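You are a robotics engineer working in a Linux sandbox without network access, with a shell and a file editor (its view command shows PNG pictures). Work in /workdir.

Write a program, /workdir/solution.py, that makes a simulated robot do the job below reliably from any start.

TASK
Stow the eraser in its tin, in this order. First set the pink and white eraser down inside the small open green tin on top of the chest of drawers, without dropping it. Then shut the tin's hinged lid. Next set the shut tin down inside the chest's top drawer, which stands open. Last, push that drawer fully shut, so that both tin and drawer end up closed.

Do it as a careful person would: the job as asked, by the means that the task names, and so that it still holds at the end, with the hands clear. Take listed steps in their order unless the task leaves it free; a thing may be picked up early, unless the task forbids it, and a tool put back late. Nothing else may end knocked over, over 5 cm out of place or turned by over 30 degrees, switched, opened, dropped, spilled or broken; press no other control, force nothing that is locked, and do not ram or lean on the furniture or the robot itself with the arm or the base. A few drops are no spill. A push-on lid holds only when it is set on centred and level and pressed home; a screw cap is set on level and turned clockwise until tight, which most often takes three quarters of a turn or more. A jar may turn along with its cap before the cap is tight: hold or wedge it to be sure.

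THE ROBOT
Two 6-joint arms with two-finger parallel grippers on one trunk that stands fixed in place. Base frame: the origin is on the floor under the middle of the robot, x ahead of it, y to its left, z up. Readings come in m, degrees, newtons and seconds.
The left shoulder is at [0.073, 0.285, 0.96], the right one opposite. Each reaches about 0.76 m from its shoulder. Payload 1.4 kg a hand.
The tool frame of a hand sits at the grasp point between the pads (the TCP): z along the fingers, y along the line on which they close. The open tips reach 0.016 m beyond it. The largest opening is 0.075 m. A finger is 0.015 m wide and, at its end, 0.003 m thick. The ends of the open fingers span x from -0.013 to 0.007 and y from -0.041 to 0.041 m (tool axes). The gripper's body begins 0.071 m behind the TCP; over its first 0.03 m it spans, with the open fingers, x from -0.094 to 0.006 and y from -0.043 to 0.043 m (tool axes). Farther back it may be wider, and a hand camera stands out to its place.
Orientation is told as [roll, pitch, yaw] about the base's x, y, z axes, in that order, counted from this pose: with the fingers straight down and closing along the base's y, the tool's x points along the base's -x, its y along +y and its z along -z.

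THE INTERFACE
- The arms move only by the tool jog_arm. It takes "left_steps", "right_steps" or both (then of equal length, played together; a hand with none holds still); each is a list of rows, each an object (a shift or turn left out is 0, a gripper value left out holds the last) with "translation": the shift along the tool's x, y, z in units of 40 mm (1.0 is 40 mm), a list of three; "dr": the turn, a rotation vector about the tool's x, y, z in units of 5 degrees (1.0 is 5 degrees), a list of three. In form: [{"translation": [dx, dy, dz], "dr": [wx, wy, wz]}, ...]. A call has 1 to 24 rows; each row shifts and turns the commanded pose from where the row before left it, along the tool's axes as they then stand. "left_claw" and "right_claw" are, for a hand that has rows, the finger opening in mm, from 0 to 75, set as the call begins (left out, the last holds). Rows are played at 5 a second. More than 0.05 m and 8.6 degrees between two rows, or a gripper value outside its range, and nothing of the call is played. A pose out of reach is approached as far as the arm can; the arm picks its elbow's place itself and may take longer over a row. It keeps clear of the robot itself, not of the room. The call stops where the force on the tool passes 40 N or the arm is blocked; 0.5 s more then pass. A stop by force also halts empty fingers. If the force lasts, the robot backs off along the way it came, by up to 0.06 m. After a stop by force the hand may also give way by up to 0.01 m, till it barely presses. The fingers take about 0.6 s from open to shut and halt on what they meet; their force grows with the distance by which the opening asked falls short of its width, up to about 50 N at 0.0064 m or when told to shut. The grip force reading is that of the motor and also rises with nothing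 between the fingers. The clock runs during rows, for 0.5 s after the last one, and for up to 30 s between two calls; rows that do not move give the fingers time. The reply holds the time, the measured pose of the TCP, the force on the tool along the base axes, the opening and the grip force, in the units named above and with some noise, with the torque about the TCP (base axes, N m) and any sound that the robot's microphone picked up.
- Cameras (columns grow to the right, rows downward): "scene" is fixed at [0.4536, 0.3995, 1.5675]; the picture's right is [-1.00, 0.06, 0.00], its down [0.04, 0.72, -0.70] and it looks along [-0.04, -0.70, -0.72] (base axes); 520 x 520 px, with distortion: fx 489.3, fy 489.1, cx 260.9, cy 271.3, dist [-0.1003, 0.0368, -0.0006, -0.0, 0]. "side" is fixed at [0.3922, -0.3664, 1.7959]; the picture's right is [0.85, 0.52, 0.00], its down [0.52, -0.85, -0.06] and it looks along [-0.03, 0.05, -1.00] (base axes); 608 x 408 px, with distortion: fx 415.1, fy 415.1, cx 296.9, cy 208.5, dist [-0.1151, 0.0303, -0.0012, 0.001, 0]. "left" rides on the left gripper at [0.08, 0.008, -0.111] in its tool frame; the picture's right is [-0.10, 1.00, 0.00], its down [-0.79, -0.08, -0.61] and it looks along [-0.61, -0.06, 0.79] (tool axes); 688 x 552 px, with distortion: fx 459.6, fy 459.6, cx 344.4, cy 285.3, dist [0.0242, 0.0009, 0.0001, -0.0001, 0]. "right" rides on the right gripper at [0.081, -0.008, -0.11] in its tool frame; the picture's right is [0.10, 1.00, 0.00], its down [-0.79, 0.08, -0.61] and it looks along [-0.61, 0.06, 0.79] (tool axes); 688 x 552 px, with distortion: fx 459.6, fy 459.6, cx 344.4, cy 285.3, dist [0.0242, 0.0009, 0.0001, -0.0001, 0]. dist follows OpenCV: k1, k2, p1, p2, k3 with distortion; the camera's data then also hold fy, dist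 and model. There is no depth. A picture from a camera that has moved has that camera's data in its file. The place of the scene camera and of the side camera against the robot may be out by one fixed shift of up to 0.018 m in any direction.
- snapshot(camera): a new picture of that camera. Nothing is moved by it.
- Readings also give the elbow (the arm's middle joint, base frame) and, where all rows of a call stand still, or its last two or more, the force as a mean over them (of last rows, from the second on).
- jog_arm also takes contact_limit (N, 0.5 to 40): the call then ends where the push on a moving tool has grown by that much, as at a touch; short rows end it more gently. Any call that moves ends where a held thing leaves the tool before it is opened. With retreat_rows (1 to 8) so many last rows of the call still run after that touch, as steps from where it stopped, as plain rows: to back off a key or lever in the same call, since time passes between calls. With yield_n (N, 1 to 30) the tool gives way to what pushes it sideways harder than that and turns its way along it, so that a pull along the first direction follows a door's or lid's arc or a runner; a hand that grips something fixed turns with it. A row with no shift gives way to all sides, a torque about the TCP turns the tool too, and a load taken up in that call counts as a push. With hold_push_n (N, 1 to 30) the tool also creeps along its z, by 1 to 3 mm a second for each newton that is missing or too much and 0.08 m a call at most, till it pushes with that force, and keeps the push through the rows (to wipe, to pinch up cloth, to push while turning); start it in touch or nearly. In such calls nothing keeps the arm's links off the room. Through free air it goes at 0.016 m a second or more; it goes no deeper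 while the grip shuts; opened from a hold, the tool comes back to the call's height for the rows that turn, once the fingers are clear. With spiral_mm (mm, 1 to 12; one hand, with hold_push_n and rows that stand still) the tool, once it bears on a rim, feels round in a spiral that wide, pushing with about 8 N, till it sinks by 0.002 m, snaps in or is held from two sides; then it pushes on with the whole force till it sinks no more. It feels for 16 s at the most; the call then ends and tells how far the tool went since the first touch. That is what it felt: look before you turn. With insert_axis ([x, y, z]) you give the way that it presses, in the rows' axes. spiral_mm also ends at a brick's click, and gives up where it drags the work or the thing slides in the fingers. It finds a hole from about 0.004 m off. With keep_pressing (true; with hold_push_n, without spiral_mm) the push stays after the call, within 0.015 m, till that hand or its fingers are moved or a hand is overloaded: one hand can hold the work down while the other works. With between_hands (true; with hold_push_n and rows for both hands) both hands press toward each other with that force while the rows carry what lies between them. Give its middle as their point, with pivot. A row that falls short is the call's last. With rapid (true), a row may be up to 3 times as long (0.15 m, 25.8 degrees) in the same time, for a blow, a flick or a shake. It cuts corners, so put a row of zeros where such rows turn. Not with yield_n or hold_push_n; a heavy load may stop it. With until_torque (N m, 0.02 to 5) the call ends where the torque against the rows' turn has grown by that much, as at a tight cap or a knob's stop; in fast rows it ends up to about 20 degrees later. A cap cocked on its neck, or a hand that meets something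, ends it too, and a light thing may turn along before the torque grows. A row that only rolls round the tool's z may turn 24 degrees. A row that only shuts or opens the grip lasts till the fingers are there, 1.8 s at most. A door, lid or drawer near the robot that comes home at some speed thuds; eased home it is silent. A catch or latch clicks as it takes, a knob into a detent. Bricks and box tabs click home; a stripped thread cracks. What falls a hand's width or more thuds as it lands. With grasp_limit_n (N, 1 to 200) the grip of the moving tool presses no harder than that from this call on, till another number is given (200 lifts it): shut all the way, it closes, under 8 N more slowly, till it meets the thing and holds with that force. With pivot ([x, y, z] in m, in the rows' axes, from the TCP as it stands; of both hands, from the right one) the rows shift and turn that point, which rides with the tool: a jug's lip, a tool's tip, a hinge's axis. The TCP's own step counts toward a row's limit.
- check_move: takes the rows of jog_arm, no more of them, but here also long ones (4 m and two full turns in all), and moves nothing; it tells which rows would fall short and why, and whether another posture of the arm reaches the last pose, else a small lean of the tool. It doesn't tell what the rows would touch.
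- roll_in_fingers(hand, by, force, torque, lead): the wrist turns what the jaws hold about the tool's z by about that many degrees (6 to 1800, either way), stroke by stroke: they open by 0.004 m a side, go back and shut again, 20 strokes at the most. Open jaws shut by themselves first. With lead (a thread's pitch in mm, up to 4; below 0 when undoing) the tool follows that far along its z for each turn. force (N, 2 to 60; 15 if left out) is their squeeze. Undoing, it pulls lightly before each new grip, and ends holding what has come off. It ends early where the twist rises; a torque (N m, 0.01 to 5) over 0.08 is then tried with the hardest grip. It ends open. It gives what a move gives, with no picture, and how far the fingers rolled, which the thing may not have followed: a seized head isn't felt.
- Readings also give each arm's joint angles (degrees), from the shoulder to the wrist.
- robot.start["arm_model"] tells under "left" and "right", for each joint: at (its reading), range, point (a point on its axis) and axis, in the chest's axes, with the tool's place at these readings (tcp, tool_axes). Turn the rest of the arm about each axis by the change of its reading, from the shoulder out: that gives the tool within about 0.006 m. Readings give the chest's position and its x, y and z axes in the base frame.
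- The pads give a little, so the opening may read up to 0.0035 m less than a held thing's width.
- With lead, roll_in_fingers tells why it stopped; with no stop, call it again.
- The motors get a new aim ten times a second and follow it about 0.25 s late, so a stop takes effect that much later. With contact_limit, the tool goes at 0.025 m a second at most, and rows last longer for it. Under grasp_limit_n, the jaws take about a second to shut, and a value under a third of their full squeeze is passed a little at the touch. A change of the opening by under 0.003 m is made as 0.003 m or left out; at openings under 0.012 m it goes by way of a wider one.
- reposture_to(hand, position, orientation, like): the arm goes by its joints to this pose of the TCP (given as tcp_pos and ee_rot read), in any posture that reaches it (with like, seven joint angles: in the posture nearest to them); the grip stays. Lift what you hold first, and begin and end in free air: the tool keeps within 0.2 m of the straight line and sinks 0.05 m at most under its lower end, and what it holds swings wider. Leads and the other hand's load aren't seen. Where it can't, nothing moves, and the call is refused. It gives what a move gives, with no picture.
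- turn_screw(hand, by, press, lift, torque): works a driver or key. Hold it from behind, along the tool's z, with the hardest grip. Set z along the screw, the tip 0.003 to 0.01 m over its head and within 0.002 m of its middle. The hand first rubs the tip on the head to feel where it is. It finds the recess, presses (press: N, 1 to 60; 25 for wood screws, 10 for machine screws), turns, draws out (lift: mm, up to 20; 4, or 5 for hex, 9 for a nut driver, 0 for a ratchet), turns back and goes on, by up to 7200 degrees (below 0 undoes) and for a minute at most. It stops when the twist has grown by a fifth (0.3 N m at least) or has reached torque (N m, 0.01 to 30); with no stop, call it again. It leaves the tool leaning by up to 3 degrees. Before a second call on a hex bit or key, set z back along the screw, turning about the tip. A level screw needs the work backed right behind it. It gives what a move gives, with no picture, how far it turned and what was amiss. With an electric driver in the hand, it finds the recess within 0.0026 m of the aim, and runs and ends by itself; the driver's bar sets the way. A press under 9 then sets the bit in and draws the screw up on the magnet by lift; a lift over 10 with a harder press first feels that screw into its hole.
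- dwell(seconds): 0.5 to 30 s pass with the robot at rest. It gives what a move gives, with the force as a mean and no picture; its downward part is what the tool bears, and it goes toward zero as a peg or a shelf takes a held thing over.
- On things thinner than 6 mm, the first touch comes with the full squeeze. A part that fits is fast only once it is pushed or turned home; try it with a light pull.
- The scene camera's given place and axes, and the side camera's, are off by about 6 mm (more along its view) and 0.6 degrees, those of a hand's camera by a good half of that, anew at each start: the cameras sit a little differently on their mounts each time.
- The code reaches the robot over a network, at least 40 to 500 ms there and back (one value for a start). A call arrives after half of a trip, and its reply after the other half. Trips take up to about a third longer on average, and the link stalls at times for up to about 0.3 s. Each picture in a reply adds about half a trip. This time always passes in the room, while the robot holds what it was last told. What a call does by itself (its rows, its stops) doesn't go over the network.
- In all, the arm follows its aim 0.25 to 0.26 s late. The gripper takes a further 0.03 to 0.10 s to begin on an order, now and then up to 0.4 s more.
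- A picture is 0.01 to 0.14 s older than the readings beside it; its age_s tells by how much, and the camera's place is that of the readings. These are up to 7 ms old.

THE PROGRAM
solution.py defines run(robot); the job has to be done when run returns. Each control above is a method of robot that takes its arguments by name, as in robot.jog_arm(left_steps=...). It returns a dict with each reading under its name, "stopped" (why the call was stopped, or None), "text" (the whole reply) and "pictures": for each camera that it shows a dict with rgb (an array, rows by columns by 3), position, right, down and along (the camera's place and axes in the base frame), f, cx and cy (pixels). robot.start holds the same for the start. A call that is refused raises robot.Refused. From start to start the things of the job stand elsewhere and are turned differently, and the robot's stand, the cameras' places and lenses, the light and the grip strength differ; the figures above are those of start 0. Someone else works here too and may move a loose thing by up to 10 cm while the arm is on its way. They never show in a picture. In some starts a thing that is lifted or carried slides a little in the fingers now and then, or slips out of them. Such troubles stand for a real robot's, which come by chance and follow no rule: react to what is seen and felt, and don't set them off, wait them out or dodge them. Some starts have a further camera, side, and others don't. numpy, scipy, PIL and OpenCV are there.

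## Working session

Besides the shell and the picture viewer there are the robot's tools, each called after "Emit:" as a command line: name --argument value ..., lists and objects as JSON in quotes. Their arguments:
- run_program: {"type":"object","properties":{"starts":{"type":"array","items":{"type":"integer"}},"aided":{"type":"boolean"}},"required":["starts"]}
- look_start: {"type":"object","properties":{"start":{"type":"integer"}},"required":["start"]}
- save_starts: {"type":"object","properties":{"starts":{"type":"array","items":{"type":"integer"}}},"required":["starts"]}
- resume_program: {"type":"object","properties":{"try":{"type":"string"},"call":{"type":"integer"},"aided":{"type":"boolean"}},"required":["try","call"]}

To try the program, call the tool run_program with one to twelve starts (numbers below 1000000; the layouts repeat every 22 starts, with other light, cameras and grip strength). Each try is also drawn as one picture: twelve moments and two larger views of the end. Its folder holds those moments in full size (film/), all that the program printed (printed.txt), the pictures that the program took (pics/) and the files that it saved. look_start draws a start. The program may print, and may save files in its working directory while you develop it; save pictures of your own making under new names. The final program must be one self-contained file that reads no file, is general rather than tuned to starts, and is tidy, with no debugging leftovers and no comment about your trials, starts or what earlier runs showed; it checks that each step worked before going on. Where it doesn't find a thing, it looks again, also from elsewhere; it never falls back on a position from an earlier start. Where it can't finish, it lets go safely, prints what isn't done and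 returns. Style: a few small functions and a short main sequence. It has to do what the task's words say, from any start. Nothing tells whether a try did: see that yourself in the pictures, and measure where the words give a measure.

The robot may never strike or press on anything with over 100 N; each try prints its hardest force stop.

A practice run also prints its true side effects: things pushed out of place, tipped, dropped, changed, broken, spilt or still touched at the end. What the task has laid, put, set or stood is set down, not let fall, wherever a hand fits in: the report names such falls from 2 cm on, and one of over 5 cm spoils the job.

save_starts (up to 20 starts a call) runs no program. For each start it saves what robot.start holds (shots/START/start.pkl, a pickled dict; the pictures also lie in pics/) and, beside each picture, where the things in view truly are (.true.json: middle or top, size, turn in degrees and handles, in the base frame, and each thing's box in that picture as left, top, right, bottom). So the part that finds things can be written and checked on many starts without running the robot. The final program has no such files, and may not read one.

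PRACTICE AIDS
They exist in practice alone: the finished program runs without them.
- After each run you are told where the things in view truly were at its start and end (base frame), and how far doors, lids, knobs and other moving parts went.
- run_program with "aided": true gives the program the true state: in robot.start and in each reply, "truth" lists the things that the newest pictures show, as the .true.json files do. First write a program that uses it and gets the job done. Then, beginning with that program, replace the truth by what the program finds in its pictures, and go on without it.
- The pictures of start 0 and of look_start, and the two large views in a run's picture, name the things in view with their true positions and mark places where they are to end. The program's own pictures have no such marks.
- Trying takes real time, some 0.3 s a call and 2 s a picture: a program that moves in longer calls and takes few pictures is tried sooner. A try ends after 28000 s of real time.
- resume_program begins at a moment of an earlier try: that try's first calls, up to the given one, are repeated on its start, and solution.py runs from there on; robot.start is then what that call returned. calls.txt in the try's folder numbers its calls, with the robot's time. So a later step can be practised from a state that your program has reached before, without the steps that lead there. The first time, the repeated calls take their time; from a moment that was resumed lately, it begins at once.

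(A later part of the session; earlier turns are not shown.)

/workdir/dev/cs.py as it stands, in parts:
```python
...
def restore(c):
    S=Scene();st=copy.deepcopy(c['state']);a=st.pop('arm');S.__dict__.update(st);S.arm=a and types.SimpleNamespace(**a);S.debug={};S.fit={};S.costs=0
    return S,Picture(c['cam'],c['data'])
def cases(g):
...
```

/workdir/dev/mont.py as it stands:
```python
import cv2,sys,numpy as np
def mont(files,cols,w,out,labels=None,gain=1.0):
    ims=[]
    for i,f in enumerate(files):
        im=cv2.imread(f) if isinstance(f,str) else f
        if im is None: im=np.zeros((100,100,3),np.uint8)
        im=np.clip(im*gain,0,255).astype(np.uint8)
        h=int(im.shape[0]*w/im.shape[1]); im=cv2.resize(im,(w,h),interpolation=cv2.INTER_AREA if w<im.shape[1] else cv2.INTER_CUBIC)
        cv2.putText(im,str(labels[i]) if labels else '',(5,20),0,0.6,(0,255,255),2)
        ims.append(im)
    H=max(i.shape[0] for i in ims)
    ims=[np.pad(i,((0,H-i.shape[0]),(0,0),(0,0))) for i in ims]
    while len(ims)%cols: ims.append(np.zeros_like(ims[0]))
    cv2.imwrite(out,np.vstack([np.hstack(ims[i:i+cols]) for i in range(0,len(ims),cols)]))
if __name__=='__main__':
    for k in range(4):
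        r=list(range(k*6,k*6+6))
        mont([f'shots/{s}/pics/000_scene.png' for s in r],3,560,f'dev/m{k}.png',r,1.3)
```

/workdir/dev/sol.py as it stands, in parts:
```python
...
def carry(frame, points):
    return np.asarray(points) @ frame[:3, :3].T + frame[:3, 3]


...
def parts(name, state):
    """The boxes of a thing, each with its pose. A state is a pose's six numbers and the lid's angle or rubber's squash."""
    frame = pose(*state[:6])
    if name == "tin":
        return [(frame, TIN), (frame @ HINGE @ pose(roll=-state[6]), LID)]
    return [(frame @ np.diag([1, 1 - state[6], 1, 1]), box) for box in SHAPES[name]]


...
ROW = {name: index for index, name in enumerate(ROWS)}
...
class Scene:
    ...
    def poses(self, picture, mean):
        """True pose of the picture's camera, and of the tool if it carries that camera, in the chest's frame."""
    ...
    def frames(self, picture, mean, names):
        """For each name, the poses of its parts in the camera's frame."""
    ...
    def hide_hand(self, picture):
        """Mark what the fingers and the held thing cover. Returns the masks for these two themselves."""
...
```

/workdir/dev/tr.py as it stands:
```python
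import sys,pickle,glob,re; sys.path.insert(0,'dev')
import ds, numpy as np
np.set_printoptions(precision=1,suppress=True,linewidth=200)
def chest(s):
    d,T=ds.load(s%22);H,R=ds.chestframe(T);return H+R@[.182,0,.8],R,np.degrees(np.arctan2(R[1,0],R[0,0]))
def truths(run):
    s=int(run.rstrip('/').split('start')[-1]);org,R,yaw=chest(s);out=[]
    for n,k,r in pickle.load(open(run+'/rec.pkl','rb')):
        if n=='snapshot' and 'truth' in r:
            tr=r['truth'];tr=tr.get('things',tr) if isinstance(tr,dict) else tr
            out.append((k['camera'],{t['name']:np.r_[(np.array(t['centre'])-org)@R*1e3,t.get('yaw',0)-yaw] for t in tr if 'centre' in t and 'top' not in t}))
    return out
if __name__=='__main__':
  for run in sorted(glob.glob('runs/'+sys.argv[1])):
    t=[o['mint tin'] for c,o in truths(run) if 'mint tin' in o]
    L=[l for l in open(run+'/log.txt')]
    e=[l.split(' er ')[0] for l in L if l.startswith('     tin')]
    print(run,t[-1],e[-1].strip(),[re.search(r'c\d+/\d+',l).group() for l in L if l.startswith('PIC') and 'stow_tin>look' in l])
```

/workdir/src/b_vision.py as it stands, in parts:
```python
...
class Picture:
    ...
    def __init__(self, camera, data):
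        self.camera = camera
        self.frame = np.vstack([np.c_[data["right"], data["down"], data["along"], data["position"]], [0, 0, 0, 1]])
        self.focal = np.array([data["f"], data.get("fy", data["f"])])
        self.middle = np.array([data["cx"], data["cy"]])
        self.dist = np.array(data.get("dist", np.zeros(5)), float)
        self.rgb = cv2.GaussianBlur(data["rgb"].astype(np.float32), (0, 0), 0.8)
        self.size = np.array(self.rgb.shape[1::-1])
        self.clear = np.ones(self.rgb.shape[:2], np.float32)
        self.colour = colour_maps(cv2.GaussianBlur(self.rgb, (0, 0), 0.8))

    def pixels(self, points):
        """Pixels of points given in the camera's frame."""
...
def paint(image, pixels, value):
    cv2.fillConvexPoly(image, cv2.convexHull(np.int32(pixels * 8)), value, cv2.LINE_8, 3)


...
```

```bash
cd /workdir && cat > dev/lg.py <<'E'
import sys,re,glob
run=sorted(glob.glob('runs/'+sys.argv[1]))[-1];a,b=map(int,sys.argv[2].split('-')) if len(sys.argv)>2 else (0,999);n=0;last=None
for l in open(run+'/log.txt'):
    l=l.rstrip()
    if l.startswith('PIC'):n=int(l.split()[1])
    if l.startswith('  TRUE'):
        l=' '.join(x.strip() for x in l[6:].split(';') if x.strip().startswith(('eraser','mint')));l=l.replace('mint tin','tin').replace(', ',' ')
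        if l==last:continue
        last=l;l='  T '+l
    if l.startswith('     tin'):
        if 'e' not in sys.argv[3:]:continue
        l='   '+l.split(' open')[0].strip()
    if l.startswith('MOV'):
        if 'm' in sys.argv[3:]:continue
        l=re.sub(r' q \[.*','',l)
    l=re.sub(r' b\d\.\d\d| m\d\.\d\d| s\d\.\d\d','',l)
    l=re.sub(r'(?<=\S) +',' ',l).replace('[ ','[').replace('stow_','').replace('get_ready','ready').replace('>look_at>look','').replace('>look_at','')
    if a<=n<=b:print(l[:200])
E
python dev/lg.py 010_start1 9-34 e | head -120
```

```text
PIC 9 right ready>find 1.7s seen cet steady et 9 t182/191 e45/47 c22/22 e1.00 t0.95
   tin [44.9 -209.8 0.0|0.0 0.0 165.9|103.7] er [133.1 -315.2 0.0|0.0 0.0 -56.8|0.0]
GRIP eraser 46.0 w 46.0
MOV eraser>find t82 ok at [91.3 -313.5 133.4] [-0.2 -18.5 -4.7] err [0.3 -1.7 3.4] F [4.8 -0.6 2. ] w 46.0
PIC 10 right eraser>find 4.7s seen cet steady et 11 t38/41 e70/71 c16/19 e1.01 t0.73
   tin [44.9 -210.6 0.0|0.0 0.0 165.9|103.9] er [133.0 -315.5 0.0|0.0 0.0 -56.7|0.0]
MOV eraser>pick_up t91 ok at [127.6 -306.3 89.3] [2.8 -26.6 -57.5] err [-0.3 1.3 0.2] F [-8.5 -0.5 -1.1] w 46.0
PIC 11 right eraser>pick_up>look 1.8s seen ce steady e 4 e81/82 c26/26 e1.02 t0.11
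   tin [44.8 -210.9 0.0|0.0 0.0 165.9|104.1] er [132.9 -315.7 0.0|0.0 0.0 -56.6|0.0]
MOV eraser>pick_up t97 ok at [125.2 -307.2 50.5] [0.3 -25.2 -57.1] err [-2.6 0.6 -3.7] F [-8. -0.7 -0.9] w 46.0
PIC 12 right eraser>pick_up>look 2.4s seen ce steady e 2 e76/78 c17/17 e1.02 t0.38
   tin [44.8 -211.1 0.0|0.0 0.0 165.9|104.2] er [132.9 -315.8 0.0|0.0 0.0 -56.5|0.0]
MOV eraser>pick_up t102 ok at [127.3 -307.2 52.6] [-0.1 -34.9 -56.2] err [0.1 0. -0.9] F [-3. -0.2 -1. ] w 46.0
PIC 13 right eraser>pick_up>look 5.8s seen ce steady e 1 e71/73 c15/15 e1.02 t0.52
   tin [44.8 -211.3 0.0|0.0 0.0 165.9|104.3] er [132.8 -315.9 0.0|0.0 0.0 -56.5|0.0]
MOV eraser>pick_up t110 ok at [129.4 -307.2 31.1] [0.3 -35.3 -56.7] err [2.2 0. 4.6] F [0.2 -0.5 2.3] w 46.0
MOV eraser>pick_up t112 ok at [129.7 -307.2 21.4] [0.5 -35.4 -56.8] err [2.5 0. 3. ] F [-0.2 -0.6 1.7] w 46.0
GRIP eraser>pick_up 0.0 w 21.9
MOV eraser>pick_up t117 ok at [124.8 -306.9 33.1] [-0.9 -34.2 -56.2] err [-2.3 0.5 -10.5] F [-0.8 0.1 -1.8] w 21.9
  T eraser: [0.619 -0.344 0.821] yaw -57.0 tilt 1 tin lid: 105.0 tin: [0.533 -0.24 0.813] yaw 166.0 tilt 0
PIC 14 right eraser>pick_up>look 8.7s seen ce steady e 1 e34/34 c11/12 t0.36
   tin [44.8 -211.3 0.0|0.0 0.0 165.9|104.3] er [-1.8 0.0 -20.5|-0.1 34.2 0.3|0.0]
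MOV eraser>set_down t126 ok at [34.9 -207.2 93.6] [-4.6 -39.6 -11.6] err [1. 0.1 1.5] F [-0.1 -0.2 1.3] w 21.9
  T eraser: [0.534 -0.241 0.884] yaw -14.0 tilt 6 tin lid: 105.0 tin: [0.533 -0.24 0.813] yaw 166.0 tilt 0
PIC 15 right eraser>set_down>look 6.0s seen cet steady et 3 t151/164 e33/33 c26/33 t0.91
   tin [44.8 -211.2 0.0|0.0 0.0 165.9|104.4] er [-1.8 -0.0 -20.5|-0.1 34.2 0.3|0.0]
MOV eraser>set_down t133 ok at [33.4 -209.1 60.6] [-4.6 -34.2 -12.1] err [-2. -1.5 -0.1] F [-4.8 -0.4 -0.5] w 21.9
  T eraser: [0.531 -0.24 0.85] yaw -14.0 tilt 4 tin lid: 105.0 tin: [0.533 -0.24 0.813] yaw 166.0 tilt 0
PIC 16 right eraser>set_down>look 5.6s seen cet steady et 9 t120/165 e31/31 c21/22 t0.84
   tin [44.9 -211.1 0.0|0.0 0.0 165.9|104.4] er [-1.8 0.0 -20.5|-0.0 34.2 0.3|0.0]
MOV eraser>set_down t138 ok at [37.5 -207.1 49.4] [-4.6 -34.1 -11.5] err [2. 0.4 3.7] F [0.8 1. 3.5] w 21.9
MOV eraser>set_down t141 ok at [38.3 -207.3 20.9] [-4.5 -34.3 -11.6] err [2.8 0.1 2.2] F [-0.7 0.1 3.2] w 21.9
GRIP eraser>set_down 29.4 w 29.2
MOV eraser>set_down t146 ok at [33.3 -208.9 49.1] [-5.4 -33.1 -11.1] err [-2.2 -1.4 -6.8] F [0.1 -0.2 -2.8] w 29.4
GRIP eraser 46.0 w 30.4
MOV eraser>find t155 ok at [38.2 -210.8 133.1] [0.1 -7. 6.3] err [2.6 1.7 3.3] F [-10.3 -1.6 -2.6] w 30.6
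  T eraser: [0.53 -0.238 0.918] yaw 8.0 tilt 28 tin lid: 105.0 tin: [0.529 -0.238 0.922] yaw -172.0 tilt 28
PIC 17 right eraser>find 6.3s seen c steady 0 c25/25 e0.64 t0.57
   tin [44.9 -211.1 0.0|0.0 0.0 165.9|104.4] er [49.2 -210.9 2.0|0.0 0.0 -14.0|0.0]
  T eraser: [0.53 -0.238 0.918] yaw 8.0 tilt 28 tin lid: 105.0 tin: [0.529 -0.239 0.922] yaw -172.0 tilt 28
PIC 18 scene eraser>find>survey 12.1s seen c steady 0 c88/97 e0.66 t0.46
   tin [44.9 -211.1 0.0|0.0 0.0 165.9|104.4] er [49.2 -210.9 2.0|0.0 0.0 -14.0|0.0]
  T eraser: [0.53 -0.238 0.917] yaw 8.0 tilt 28 tin lid: 105.0 tin: [0.529 -0.239 0.921] yaw -172.0 tilt 28
PIC 19 side eraser>find>survey 4.3s seen c steady 0 c152/155 e0.57 t0.24
   tin [44.9 -211.1 0.0|0.0 0.0 165.9|104.4] er [49.2 -210.9 2.0|0.0 0.0 -14.0|0.0]
MOV eraser>find t179 ok at [86. -252.3 124. ] [-16.1 -5.6 72.6] err [-1.7 -1.1 -6.1] F [6.6 0.3 0.3] w 30.8
  T eraser: [0.577 -0.279 0.907] yaw 64.0 tilt 31 tin lid: 105.0 tin: [0.577 -0.28 0.911] yaw -116.0 tilt 31
PIC 20 right eraser>find 7.3s seen c steady 1 c17/17 e0.67 t0.63
   tin [44.9 -211.2 0.0|0.0 0.0 165.9|104.5] er [49.2 -210.9 2.0|0.0 0.0 -14.0|0.0]
  T eraser: [0.577 -0.279 0.907] yaw 64.0 tilt 31 tin lid: 105.0 tin: [0.576 -0.28 0.911] yaw -116.0 tilt 31
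PIC 21 scene eraser>find>survey 8.3s seen ce steady 1 e14/16 c93/102 e0.68 t0.45
   tin [44.9 -211.2 0.0|0.0 0.0 165.9|104.5] er [102.1 -397.8 0.0|0.0 0.0 78.2|0.0]
  T eraser: [0.577 -0.28 0.907] yaw 65.0 tilt 31 tin lid: 105.0 tin: [0.576 -0.281 0.911] yaw -116.0 tilt 31
PIC 22 side eraser>find>survey 3.4s seen c steady 0 c152/156 e0.57 t0.25
   tin [44.9 -211.2 0.0|0.0 0.0 165.9|104.5] er [102.1 -397.8 0.0|0.0 0.0 78.2|0.0]
MOV eraser>find t204 ok at [75.3 -391.3 134.6] [11.9 -4.4 -84.4] err [-0. -0.1 4.7] F [-2.9 1.8 -2. ] w 31.3
  T eraser: [0.569 -0.425 0.915] yaw -74.0 tilt 35 tin lid: 105.0 tin: [0.569 -0.421 0.922] yaw 106.0 tilt 35
PIC 23 right eraser>find 0.2s seen c steady 0 c11/11 e0.00 t0.08
   tin [44.9 -211.2 0.0|0.0 0.0 165.9|104.5] er [102.1 -397.8 0.0|0.0 0.0 78.2|0.0]
PIC 24 scene eraser>find>survey 4.7s seen c steady 0 c91/101 e0.65 t0.19
   tin [44.9 -211.2 0.0|0.0 0.0 165.9|104.5] er [102.1 -397.8 0.0|0.0 0.0 78.2|0.0]
  T eraser: [0.569 -0.425 0.915] yaw -74.0 tilt 35 tin lid: 105.0 tin: [0.569 -0.421 0.921] yaw 106.0 tilt 35
PIC 25 side eraser>find>survey 5.1s seen c steady 0 c157/160 e0.59 t0.40
   tin [44.9 -211.1 0.0|0.0 0.0 165.9|104.5] er [102.1 -397.8 0.0|0.0 0.0 78.2|0.0]
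MOV eraser>find t221 ok at [74.7 -70.3 123.6] [-13.6 -19. 58.7] err [-1.4 1. -6.5] F [6.6 3.2 0.1] w 31.5
  T eraser: [0.573 -0.097 0.904] yaw 53.0 tilt 19 tin lid: 105.0 tin: [0.567 -0.1 0.908] yaw -127.0 tilt 19
PIC 26 right eraser>find 5.2s seen ce steady e 5 e23/35 c28/29 e0.72 t0.61
   tin [44.9 -211.2 0.0|0.0 0.0 166.0|104.5] er [209.5 61.9 0.0|0.0 0.0 151.7|0.0]
GRIP eraser>pick_up>plan 75.0 w 31.7
MOV eraser>pick_up t240 ok at [205.6 51.5 109.5] [-43.8 -40.9 92.5] err [2.1 -1.1 4.2] F [-8.1 -3.5 -0.7] w 31.7
  T eraser: [0.704 0.031 0.893] yaw 71.0 tilt 32 tin lid: 105.0 tin: [0.702 0.025 0.895] yaw -109.0 tilt 32
PIC 27 right eraser>pick_up>look 0.6s seen steady [] e0.23 t0.00
   tin [44.9 -211.2 0.0|0.0 0.0 166.0|104.5] er [209.5 61.9 0.0|0.0 0.0 151.7|0.0]
  T eraser: [0.704 0.031 0.902] yaw 71.0 tilt 32 tin lid: 105.0 tin: [0.701 0.026 0.904] yaw -109.0 tilt 32
PIC 28 scene survey 9.2s seen c steady 0 c80/94 e0.66 t0.40
   tin [44.9 -211.2 0.0|0.0 0.0 166.0|104.5] er [209.5 61.9 0.0|0.0 0.0 151.7|0.0]
  T eraser: [0.701 0.03 0.894] yaw 75.0 tilt 35 tin lid: 105.0 tin: [0.701 0.026 0.897] yaw -106.0 tilt 35
PIC 29 side survey 3.8s seen c steady 0 c146/147 e0.59 t0.40
   tin [44.9 -211.2 0.0|0.0 0.0 166.0|104.5] er [209.5 61.9 0.0|0.0 0.0 151.7|0.0]
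GRIP eraser 46.0 w 32.9
MOV eraser>find t265 ok at [104.5 9.8 130.9] [-0.2 -42.2 28. ] err [-1.2 2.1 0.9] F [6.5 2.6 -0.3] w 33.1
  T eraser: [0.602 -0.014 0.912] yaw 34.0 tilt 8 tin lid: 105.0 tin: [0.6 -0.018 0.915] yaw -146.0 tilt 8
PIC 30 right eraser>find 2.4s seen steady 1 c8/12 e0.42 t0.64
   tin [44.9 -211.2 0.0|0.0 0.0 165.9|104.5] er [208.9 60.8 0.0|0.0 0.0 151.5|0.0]
PIC 31 scene eraser>find>survey 8.0s seen c steady 0 c85/92 e0.60 t0.46
   tin [44.9 -211.2 0.0|0.0 0.0 165.9|104.5] er [208.9 60.8 0.0|0.0 0.0 151.5|0.0]
PIC 32 side eraser>find>survey 4.0s seen c steady 0 c145/152 e0.15 t0.24
   tin [44.9 -211.2 0.0|0.0 0.0 165.9|104.5] er [208.9 60.8 0.0|0.0 0.0 151.5|0.0]
MOV eraser>find t284 ok at [88.3 -252.4 128.8] [-16.4 -6. 72. ] err [0.5 -1. -1.3] F [1.5 0.6 -2.2] w 33.4
  T eraser: [0.578 -0.282 0.908] yaw 68.0 tilt 32 tin lid: 105.0 tin: [0.58 -0.284 0.912] yaw -112.0 tilt 32
PIC 33 right eraser>find 4.5s seen ce steady 2 e27/27 c15/17 e0.73 t0.62
   tin [44.9 -211.2 0.0|0.0 0.0 166.0|104.5] er [154.9 -161.1 0.0|0.0 0.0 176.8|0.0]
MOV eraser>find t294 ok at [114.6 -169.7 138.8] [18. -6.7 -60.2] err [1.1 -0.9 9. ] F [1.6 0.9 -0.1] w 33.6
  T eraser: [0.612 -0.195 0.92] yaw -43.0 tilt 33 tin lid: 105.0 tin: [0.607 -0.196 0.923] yaw 137.0 tilt 33
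PIC 34 right eraser>find 4.4s seen ce steady 22 e26/37 c18/18 e0.72 t0.66
   tin [44.9 -211.2 0.0|0.0 0.0 166.0|104.5] er [244.9 -244.1 0.0|0.0 0.0 194.3|0.0]
MOV eraser>find t304 ok at [148.2 -247.5 128.2] [-22. -28.5 42.5] err [-2.2 -0. -1.8] F [3.4 0.4 -0.9] w 33.6
  T eraser: [0.645 -0.275 0.907] yaw 36.0 tilt 19 tin lid: 105.0 tin: [0.643 -0.278 0.911] yaw -144.0 tilt 19
```

```bash
cd /workdir && python dev/lg.py 010_start12 16-22 e | head -30; python dev/lg.py 010_start8 22-27 e | head -30; python - <<'E'
import sys; sys.path.insert(0,'dev')
from mont import mont
import re
def pick(run,key):
    return [int(l.split()[1]) for l in open(f'runs/{run}/log.txt') if l.startswith('PIC') and key in l and ' right ' in l]
a=pick('010_start12','shut_lid')[:2];b=pick('010_start8','stow_tin>set_down')[:2];print(a,b)
mont([f'runs/010_start12/o{i:02d}.jpg' for i in a]+[f'runs/010_start8/o{i:02d}.jpg' for i in b],4,440,'dev/m0.png',a+b)
E
```

```text
PIC 16 right eraser>set_down>look 1.7s seen et steady et 6 e61/61 t103/118 t0.98
   tin [111.2 -144.6 0.0|0.0 0.0 -33.1|105.1] er [5.8 -1.2 -22.6|11.6 -4.6 179.7|0.0]
MOV eraser>set_down t105 ok at [103.5 -141.6 46.8] [7.6 -4.4 -33.5] err [-0.4 0.3 -3.1] F [-6.5 -2.3 -1.7] w 23.3
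MOV eraser>set_down t108 ok at [103.5 -141.4 24.5] [7.6 -4.4 -33.5] err [-0.4 0.5 1.7] F [-9.7 -4. -1.1] w 23.3
GRIP eraser>set_down 30.8 w 31.1
MOV eraser>set_down t112 ok at [102.3 -140.7 58.6] [7.5 -4.4 -33.4] err [-1.6 1.2 -1.3] F [0.1 -0.3 -2.5] w 31.1
GRIP eraser 46.0 w 46.2
MOV eraser>find t117 ok at [87. -156.3 131.5] [-0.1 -12.2 24.8] err [1.1 -1. 1.5] F [0.2 1.3 -1.7] w 46.2
  T eraser: [0.513 -0.472 0.81] yaw 102.0 tilt 0 tin lid: 105.0 tin: [0.514 -0.475 0.813] yaw -77.0 tilt 0
PIC 17 right eraser>find 5.3s seen et steady et 11 c3/3 e51/68 t136/159 e1.01 t0.84
   tin [110.9 -144.9 0.0|0.0 0.0 -32.9|105.1] er [110.1 -142.6 2.0|0.0 0.0 147.0|0.0]
GRIP shut_lid 0.0 w 0.0
MOV shut_lid t130 ok at [141.3 -95.1 123.8] [-9.5 2.9 131.7] err [-0.4 -0.4 3.6] F [1.3 1.6 1.5] w 0.0
PIC 18 right shut_lid>look 3.1s seen c steady 0 c11/12 e0.19 t0.61
   tin [110.9 -144.8 0.0|0.0 0.0 -32.9|105.1] er [110.1 -142.5 2.0|0.0 0.0 147.0|0.0]
PIC 19 scene survey 14.2s seen ct steady t 1 c138/147 t31/32 e0.58 t0.75
   tin [110.9 -144.8 0.0|0.0 0.0 -32.9|105.1] er [110.1 -142.6 2.0|0.0 0.0 147.0|0.0]
PIC 20 side survey 6.6s seen c steady 0 c153/159 e0.20 t0.21
   tin [110.9 -144.8 0.0|0.0 0.0 -32.9|105.1] er [110.1 -142.5 2.0|0.0 0.0 147.0|0.0]
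MOV shut_lid t144 ok at [141.2 -94.1 122.9] [-10.1 3.1 131.9] err [-0.4 0.6 2.7] F [0.4 0.1 -1.5] w 0.0
PIC 21 right shut_lid>look 2.4s seen c steady 0 c11/11 e0.20 t0.61
   tin [110.9 -144.8 0.0|0.0 0.0 -32.9|105.1] er [110.1 -142.5 2.0|0.0 0.0 147.0|0.0]
PIC 22 scene survey 11.6s seen ct steady t 1 c137/147 t31/32 e0.58 t0.75
   tin [111.0 -144.8 0.0|0.0 0.0 -32.9|105.1] er [110.1 -142.5 2.0|0.0 0.0 147.0|0.0]
PIC 22 right shut_lid>find 0.7s seen ct steady t 5 t90/102 c13/13 t0.99
   tin [45.6 -110.9 0.0|0.0 0.0 163.0|0.9] er [45.2 -114.2 3.6|0.0 0.0 -14.7|0.0]
MOV shut_lid>find t191 ok at [32.8 -113.3 132. ] [-6.1 -2.2 89. ] err [0.1 2. 2. ] F [-6.7 -3.1 -2.1] w 71.6
PIC 23 right shut_lid>find 0.5s seen ct steady t 6 t61/70 c30/31 t1.01
   tin [45.3 -110.9 0.0|0.0 0.0 162.7|0.9] er [45.2 -114.2 3.6|0.0 0.0 -14.7|0.0]
GRIP tin>pick_up>plan 71.0 w 71.6
MOV tin>pick_up t199 ok at [36.9 -110.1 88.7] [0.8 -6.2 -17.5] err [-1.8 -1.2 -5.2] F [4. 1.5 0.6] w 71.6
PIC 24 right tin>pick_up>look 0.5s seen ct steady t 6 t51/59 c13/13 t0.95
   tin [45.2 -111.4 0.0|0.0 0.0 162.8|0.5] er [45.2 -114.2 3.6|0.0 0.0 -14.7|0.0]
MOV tin>pick_up t202 ok at [37.4 -110.1 58. ] [-0.3 -4.5 -17.2] err [-1.3 -0.7 -0.8] F [2.5 1.6 1.1] w 71.6
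PIC 25 right tin>pick_up>look 0.6s seen ct steady t 5 t61/70 c15/15 t0.97
   tin [45.1 -111.5 0.0|0.0 0.0 162.7|0.3] er [45.2 -114.2 3.6|0.0 0.0 -14.7|0.0]
MOV tin>pick_up t206 ok at [36.8 -110.3 29.3] [-0.3 -4.7 -17. ] err [-1.7 -0.8 -2.5] F [5.7 2.6 -0.3] w 71.6
MOV tin>pick_up t207 ok at [37.7 -109.6 19.2] [-0. -4.8 -17.3] err [-0.8 -0.1 -4.6] F [0.5 1. 0.6] w 71.6
GRIP tin>pick_up 0.0 w 49.6
MOV tin>pick_up t213 ok at [38.8 -109.9 53.4] [0.1 -5.1 -17.2] err [0.2 -0.5 4.6] F [-13. -4.9 -1.7] w 49.6
  T eraser: [0.535 -0.142 0.843] yaw -14.0 tilt 1 tin lid: 0.0 tin: [0.535 -0.142 0.846] yaw 163.0 tilt 1
PIC 26 right tin>pick_up>look 0.4s seen ct steady t 4 t52/59 c12/12
   tin [5.9 -0.4 -22.6|0.5 -4.4 -179.9|0.3] er [45.2 -114.2 3.6|0.0 0.0 -14.7|0.0]
MOV tin>set_down t218 ok at [-66.2 -91.6 41.9] [0.2 -4.8 -90.1] err [-1.8 0.7 -3.2] F [1.7 0.5 -1.3] w 49.6
  T eraser: [0.424 -0.131 0.83] yaw -87.0 tilt 0 tin lid: 0.0 tin: [0.424 -0.13 0.833] yaw 90.0 tilt 0
PIC 27 right tin>set_down>look 0.4s seen t steady t 10 t33/45 c9/10
   tin [6.2 -0.3 -22.9|0.6 -4.3 -179.9|0.3] er [45.2 -114.2 3.6|0.0 0.0 -14.7|0.0]
MOV rise t220 ok at [-64.9 -91.9 60.3] [0.3 -4.7 -90.2] err [0.3 -0.6 0.3] F [2.5 1.3 -2.7] w 49.6
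  T eraser: [0.423 -0.131 0.848] yaw -87.0 tilt 0 tin lid: 0.0 tin: [0.424 -0.13 0.851] yaw 90.0 tilt 0
[18, 21] [27, 30]
```

View /workdir/dev/m0.png

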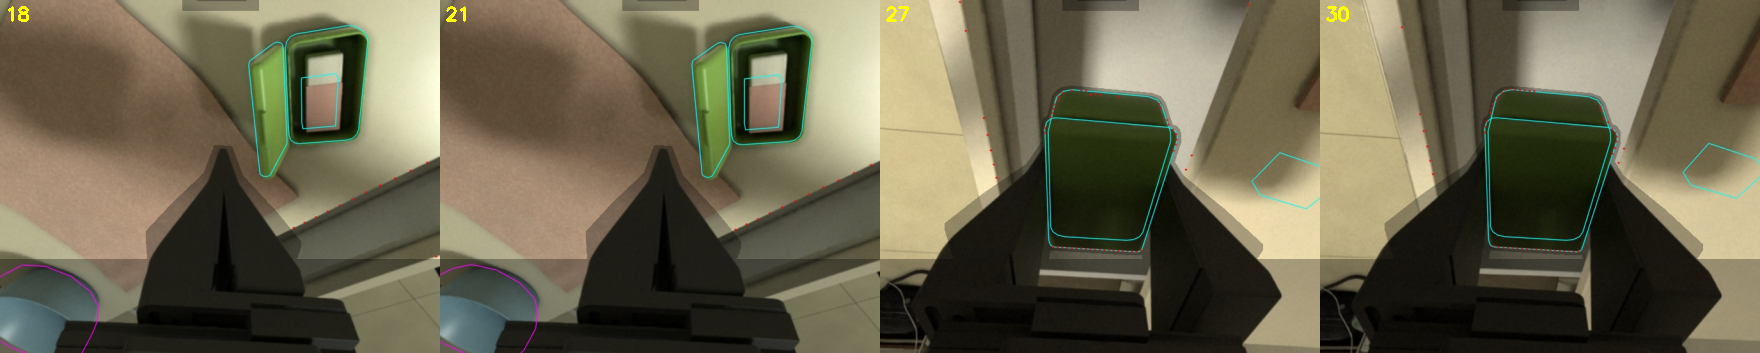

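```bash
cd /workdir && for s in 7 15; do python dev/lg.py 010_start$s 9-40 m | cut -c1-130 | grep -v '^  T' | head -36; done; grep -h TEXT runs/010*/log.txt | sort | uniq -c; python - <<'E'
import sys; sys.path.insert(0,'dev')
from cs import *
c=[c for c in cases('010_start12') if c['n']==18][0];S,p=restore(c)
print(p.rgb[150,440:580:6].round().T)
cv2.imwrite('dev/m0.png',np.hstack([c['data']['rgb'][:300,350:,::-1],np.dstack([p.colour['tin'][:300,350:]*255]*3)]))
E
```

```text
PIC 9 right ready>find 13.7s seen cft steady t 5 f105/118 t114/120 c31/34 e0.42 t0.90
PIC 10 scene ready>find>survey 31.7s seen ce steady e 1 e17/17 c69/95 e0.92 t0.46
PIC 11 side ready>find>survey 25.0s seen ce steady e 2 e19/20 c127/129 e0.90 t0.30
PIC 12 scene ready>find>survey 18.4s seen ce steady e 1 e17/17 c71/92 e0.92 t0.46
PIC 13 side ready>find>survey 23.8s seen ce steady e 2 e19/20 c129/131 e0.90 t0.30
PIC 14 scene ready>find>survey 8.9s seen ce steady e 1 e17/17 c69/92 e0.92 t0.46
PIC 15 side ready>find>survey 10.6s seen ce steady e 2 e19/20 c129/132 e0.90 t0.31
PIC 16 right ready>find 0.9s seen ct steady t 5 t193/200 c27/27 e0.60 t0.99
PIC 17 right ready>find 5.9s seen et steady et 6 e56/56 t119/129 c8/8 e1.01 t0.93
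GRIP eraser 46.0 w 46.0
PIC 18 right eraser>find 0.4s seen ce steady e 4 e79/79 c18/18 e1.01 t0.00
PIC 19 right eraser>pick_up>look 2.7s seen cet steady et 15 e82/82 t43/47 c15/16 e1.03 t0.88
PIC 20 right eraser>pick_up>look 3.1s seen et steady et 6 e66/67 t56/59 c10/10 e1.04 t0.88
PIC 21 right eraser>pick_up>look 2.6s seen cet steady et 5 e83/84 t41/45 c13/13 e1.03 t0.85
PIC 22 right eraser>pick_up>look 1.5s seen e steady e 3 e92/94 c8/8 e1.02 t0.62
GRIP eraser>pick_up 0.0 w 22.0
PIC 23 right eraser>pick_up>look 2.6s seen e steady e 5 e29/29 c10/10 t0.52
PIC 24 right eraser>set_down>look 1.0s seen cet steady et 9 e29/29 t96/115 c22/23 t1.02
PIC 25 right eraser>set_down>look 0.6s seen cet steady et 8 e29/29 t95/116 c17/17 t0.99
GRIP eraser>set_down 29.5 w 29.2
GRIP eraser 46.0 w 46.0
PIC 26 right eraser>find 3.0s seen cet steady et 5 e68/69 t108/127 c33/36 e1.01 t0.87
GRIP shut_lid 0.0 w 0.0
PIC 27 right shut_lid>look 2.4s seen cet steady et 24 e61/86 t87/111 c11/11 e0.99 t0.89
   TEXT heard: thud
GRIP shut_lid 71.0 w 70.8
PIC 28 right shut_lid>find 0.4s seen ct steady t 3 t46/49 c25/25 t0.99
PIC 29 right shut_lid>find 0.3s seen ct steady t 2 t65/68 c30/30 t0.97
GRIP tin>pick_up>plan 71.0 w 70.8
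PIC 30 right tin>pick_up>look 0.3s seen ct steady t 5 t45/51 c23/23 t0.97
PIC 31 right tin>pick_up>look 0.4s seen ct steady t 4 t63/76 c16/17 t0.98
GRIP tin>pick_up 0.0 w 49.6
PIC 32 right tin>pick_up>look 0.3s seen ct steady t 3 t53/60 c16/16
PIC 33 right tin>set_down>look 0.3s seen ct steady t 4 t56/58 c19/19
PIC 34 right tin>set_down>look 0.3s seen ct steady t 3 t52/52 c15/15
GRIP tin>set_down 57.1 w 56.8
PIC 9 right ready>find 12.3s seen ceft steady e 28 c26/27 f104/120 e71/74 t77/114 e1.04 t0.90
PIC 10 scene ready>find>survey 30.7s seen c steady 0 c85/101 e0.25 t0.31
PIC 11 side ready>find>survey 22.7s seen ce steady e 1 c133/135 e20/20 e0.88 t0.36
PIC 12 scene ready>find>survey 14.3s seen c steady 0 c84/100 e0.25 t0.31
PIC 13 side ready>find>survey 14.3s seen ce steady e 1 c135/137 e20/20 e0.87 t0.36
PIC 14 scene ready>find>survey 19.6s seen c steady 0 c84/99 e0.24 t0.30
PIC 15 side ready>find>survey 10.7s seen ce steady e 1 c135/136 e19/20 e0.88 t0.37
PIC 16 right ready>find 1.2s seen ct steady t 11 c28/28 t101/124 e0.08 t0.97
PIC 17 right ready>find 1.7s seen t steady t 9 c7/7 t170/195 e0.20 t0.96
PIC 18 right ready>find 2.5s seen t steady t 6 c9/10 t98/124 e0.21 t0.98
GRIP eraser 46.0 w 45.8
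PIC 19 right eraser>find 1.6s seen ce steady e 1 c32/32 e79/81 e1.03 t0.43
PIC 20 right eraser>pick_up>look 1.2s seen ce steady e 3 c22/22 e93/95 e1.01 t0.08
PIC 21 right eraser>pick_up>look 1.0s seen ce steady e 2 c12/12 e92/96 e1.02 t0.08
GRIP eraser>pick_up 0.0 w 22.0
PIC 22 right eraser>pick_up>look 0.3s seen e steady e 1 c10/10 e56/56 t0.00
PIC 23 right eraser>set_down>look 1.9s seen cet steady et 6 c19/20 e57/57 t134/157 t0.97
PIC 24 right eraser>set_down>look 10.9s seen cet steady et 6 c18/19 e57/57 t119/132 t0.95
GRIP eraser>set_down 29.5 w 29.0
GRIP eraser 46.0 w 46.2
PIC 25 right eraser>find 2.4s seen cet steady et 5 c12/13 e65/75 t121/135 e1.02 t0.79
GRIP shut_lid 0.0 w 0.0
PIC 26 right shut_lid>look 2.8s seen cet steady et 8 c27/27 e55/71 t109/136 e1.00 t0.81
   TEXT heard: thud
GRIP shut_lid 71.0 w 70.7
PIC 27 right shut_lid>find 1.0s seen ct steady t 5 c17/18 t87/96 t1.00
PIC 28 right shut_lid>find 0.6s seen ct steady t 7 c26/29 t66/71 t1.00
GRIP tin>pick_up>plan 71.0 w 70.7
PIC 29 right tin>pick_up>look 2.1s seen ct steady t 10 c14/14 t36/47 t0.93
PIC 30 right tin>pick_up>look 0.4s seen ct steady t 7 c14/14 t62/71 t0.97
GRIP tin>pick_up 0.0 w 49.7
PIC 31 right tin>pick_up>look 0.7s seen ct steady t 5 c16/16 t29/38
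PIC 32 right tin>set_down>look 0.3s seen ct steady t 16 c16/16 t30/39
PIC 33 right tin>set_down>look 0.3s seen ct steady t 10 c19/19 t33/35
GRIP tin>set_down 57.2 w 57.7
PIC 34 right tin>look 0.3s seen ct steady t 4 c17/17 t37/43 t1.00
      9    TEXT heard: click
     10    TEXT heard: thud
[[ 91.  88.  50.  22.  16.  14.  15. 108. 113. 115. 115. 119. 123. 128. 128. 123.  13.  14.  12.  16.  31.  61. 125. 141.]
 [113. 108.  66.  29.  21.  17.  17.  86.  89.  91.  92.  95.  98. 101. 100.  97.  12.  18.  15.  21.  38.  80. 126. 141.]
 [ 53.  51.  31.  11.   7.   4.   3.  72.  75.  76.  76.  80.  82.  84.  84.  82.   3.   5.   4.   4.  11.  32. 102. 115.]][ WARN:0@0.805] global loadsave.cpp:1063 imwrite_ Unsupported depth image for selected encoder is fallbacked to CV_8U.
```

View /workdir/dev/m0.png

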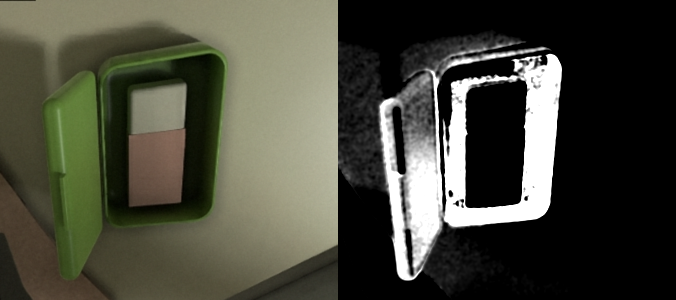

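```bash
cd /workdir && cat > /tmp/col.py <<'E'
import sys; sys.path.insert(0,'dev')
from cs import *
import inspect,sol
src=inspect.getsource(colour_maps);src=src[:src.index('    lime')]+'    return a,b,light\n';exec(src.replace('colour_maps','ab'))
H={k:np.zeros((140,160)) for k in('tin','mug','rest')};low=[]
for c in cases('010*'):
    if c['n']%2:continue
    S,p=restore(c);S.mean=c['after'];
    if 'tin' not in S.known or c['run']=='010_start1' and c['n']>16:continue
    if c['cam'] not in ROW:S.hide_hand(p)
    a,b,l=ab(cv2.GaussianBlur(p.rgb,(0,0),.8));cam,_=S.poses(p,S.mean);M={}
    if 'mug' in c['T']:S['mug'][:2]=c['T']['mug'][:2]
    for n in('tin','mug'):
        m=np.zeros(a.shape,np.uint8)
        for f,(_,bx) in zip(S.frames(p,S.mean,[n])[n],parts(n,S[n])[:2 if n=='tin' else 1]):
            L=carry(f,bx.points)
            if L[:,2].min()>.03:paint(m,p.pixels(L),1)
        M[n]=m
    M['rest']=1-cv2.dilate(M['tin']|M['mug'],np.ones((31,31)))
    if c['cam'] in ROW:continue
    for n,m in M.items():
        k=(cv2.erode(m,np.ones((5,5)))>0)&(p.clear>0)
        if k.sum()>300:H[n]+=np.histogram2d(a[k],b[k],(140,160),[(-1,.4),(-1,.6)])[0]/k.sum()
im=np.dstack([np.clip(np.log1p(H[k]*3000)/np.log1p(H['tin'].max()*3000)*255,0,255) for k in('rest','tin','mug')]).astype(np.uint8)
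im=cv2.resize(im,None,fx=5,fy=5,interpolation=cv2.INTER_NEAREST)
for v in np.arange(-1,.61,.2):cv2.putText(im,'%.1f'%v,(int((v+1)*500),12),0,.4,(255,255,255));cv2.putText(im,'%.1f'%v,(0,int((v+1)*500)),0,.4,(255,255,255))
for o in(-.06,.02):cv2.line(im,(int((-1.1-o+1)*500),0),(int((-o+1)*500),500),(255,255,255))
for o in(-.1,-.26):cv2.line(im,(0,int((o+1)*500)),(800,int((o+1)*500)),(255,255,255))
cv2.imwrite('dev/m0.png',im)
c=[c for c in cases('010_start12') if c['n']==18][0];S,p=restore(c);a,b,l=ab(p.rgb);np.set_printoptions(precision=2)
for x,y in((405,150),(425,150),(425,230),(500,60),(570,130),(620,150),(420,40),(380,250)):print(x,y,p.rgb[y,x].round(),a[y,x].round(2),b[y,x].round(2))
E
python /tmp/col.py
```

```text
Traceback (most recent call last):
  File "/tmp/col.py", line 15, in <module>
    for f,(_,bx) in zip(S.frames(p,S.mean,[n])[n],parts(n,S[n])[:2 if n=='tin' else 1]):
                        ~~~~~~~~^^^^^^^^^^^^^^
  File "/workdir/dev/sol.py", line 487, in frames
    parent = eye @ tool @ DOWN if name == self.held else eye
             ~~~~^~~~~~
ValueError: matmul: Input operand 1 does not have enough dimensions (has 0, gufunc core with signature (n?,k),(k,m?)->(n?,m?) requires 1)
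```

View /workdir/dev/m0.png

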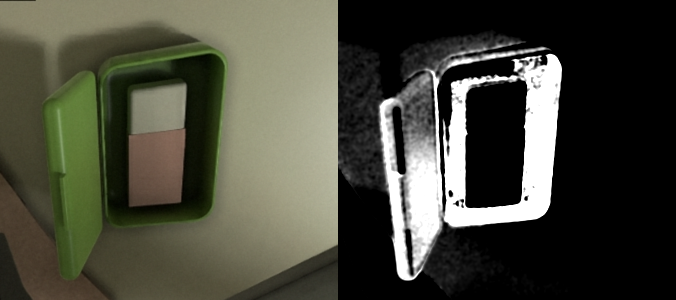

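```bash
cd /workdir && sed -i "s/    if c\['n'\]%2:continue/    if c['n']%2 or c['cam'] in ROW:continue/" /tmp/col.py && python /tmp/col.py
```

```text
405 150 [ 76. 102.  42.] -0.59 -0.66
425 150 [ 94. 119.  53.] -0.52 -0.58
425 230 [74. 97. 41.] -0.55 -0.62
500 60 [ 86. 113.  53.] -0.54 -0.53
570 130 [109. 131.  80.] -0.4 -0.29
620 150 [162. 161. 135.] -0.16 0.01
420 40 [98. 95. 73.] -0.15 -0.06
380 250 [72. 59. 45.] 0.01 -0.06
```

View /workdir/dev/m0.png

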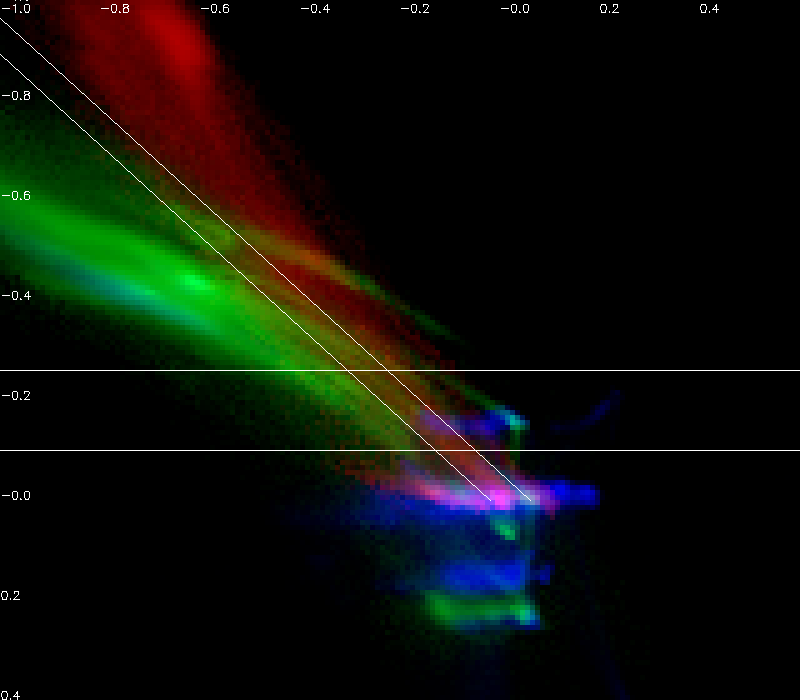

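```bash
cd /workdir && cat > /tmp/col2.py <<'E'
import sys; sys.path.insert(0,'dev')
from cs import *
import collections
R=collections.defaultdict(list)
for c in cases('0[01][089]*'):
    rgb=cv2.GaussianBlur(c['data']['rgb'].astype(np.float32),(0,0),1.13)[::2,::2]
    red, green, blue = np.moveaxis(rgb + 4, -1, 0)
    a, b, light = np.log(red / green), np.log(blue / green), rgb.mean(axis=-1)
    a=a+.22*b;bright = light >= np.percentile(light, 55);o=[]
    for k in(0,8,14,20):
        counts, ab, bb = np.histogram2d(a[bright], b[bright], (35, 45), [(-0.2, 0.15), (-0.5, -0.05)],weights=np.exp(-k*a[bright]))
        i, j = np.unravel_index(cv2.GaussianBlur(counts, (0, 0), 1.5).argmax(), counts.shape);o.append((ab[i],bb[j]))
    R[c['run'],c['cam']].append(o)
D=np.vstack([np.array(v)-np.median(np.array(v)[:,1],axis=0) for v in R.values()]);np.set_printoptions(precision=2)
print(len(D),'a>.05',(D[...,0]>.05).sum(0),'a<-.03',(D[...,0]<-.031).sum(0),'|b|>.08',(abs(D[...,1])>.08).sum(0),'>.15',(abs(D[...,1])>.15).sum(0))
M=np.array([np.median(np.array(v)[:,1],axis=0) for v in R.values()]);print(M.min(0),M.max(0))
E
python /tmp/col2.py
```

```text
757 a>.05 [8 0 0 0] a<-.03 [0 0 0 5] |b|>.08 [15 23 33 44] >.15 [0 0 0 5]
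[-0.08 -0.32] [ 0.09 -0.16]
```

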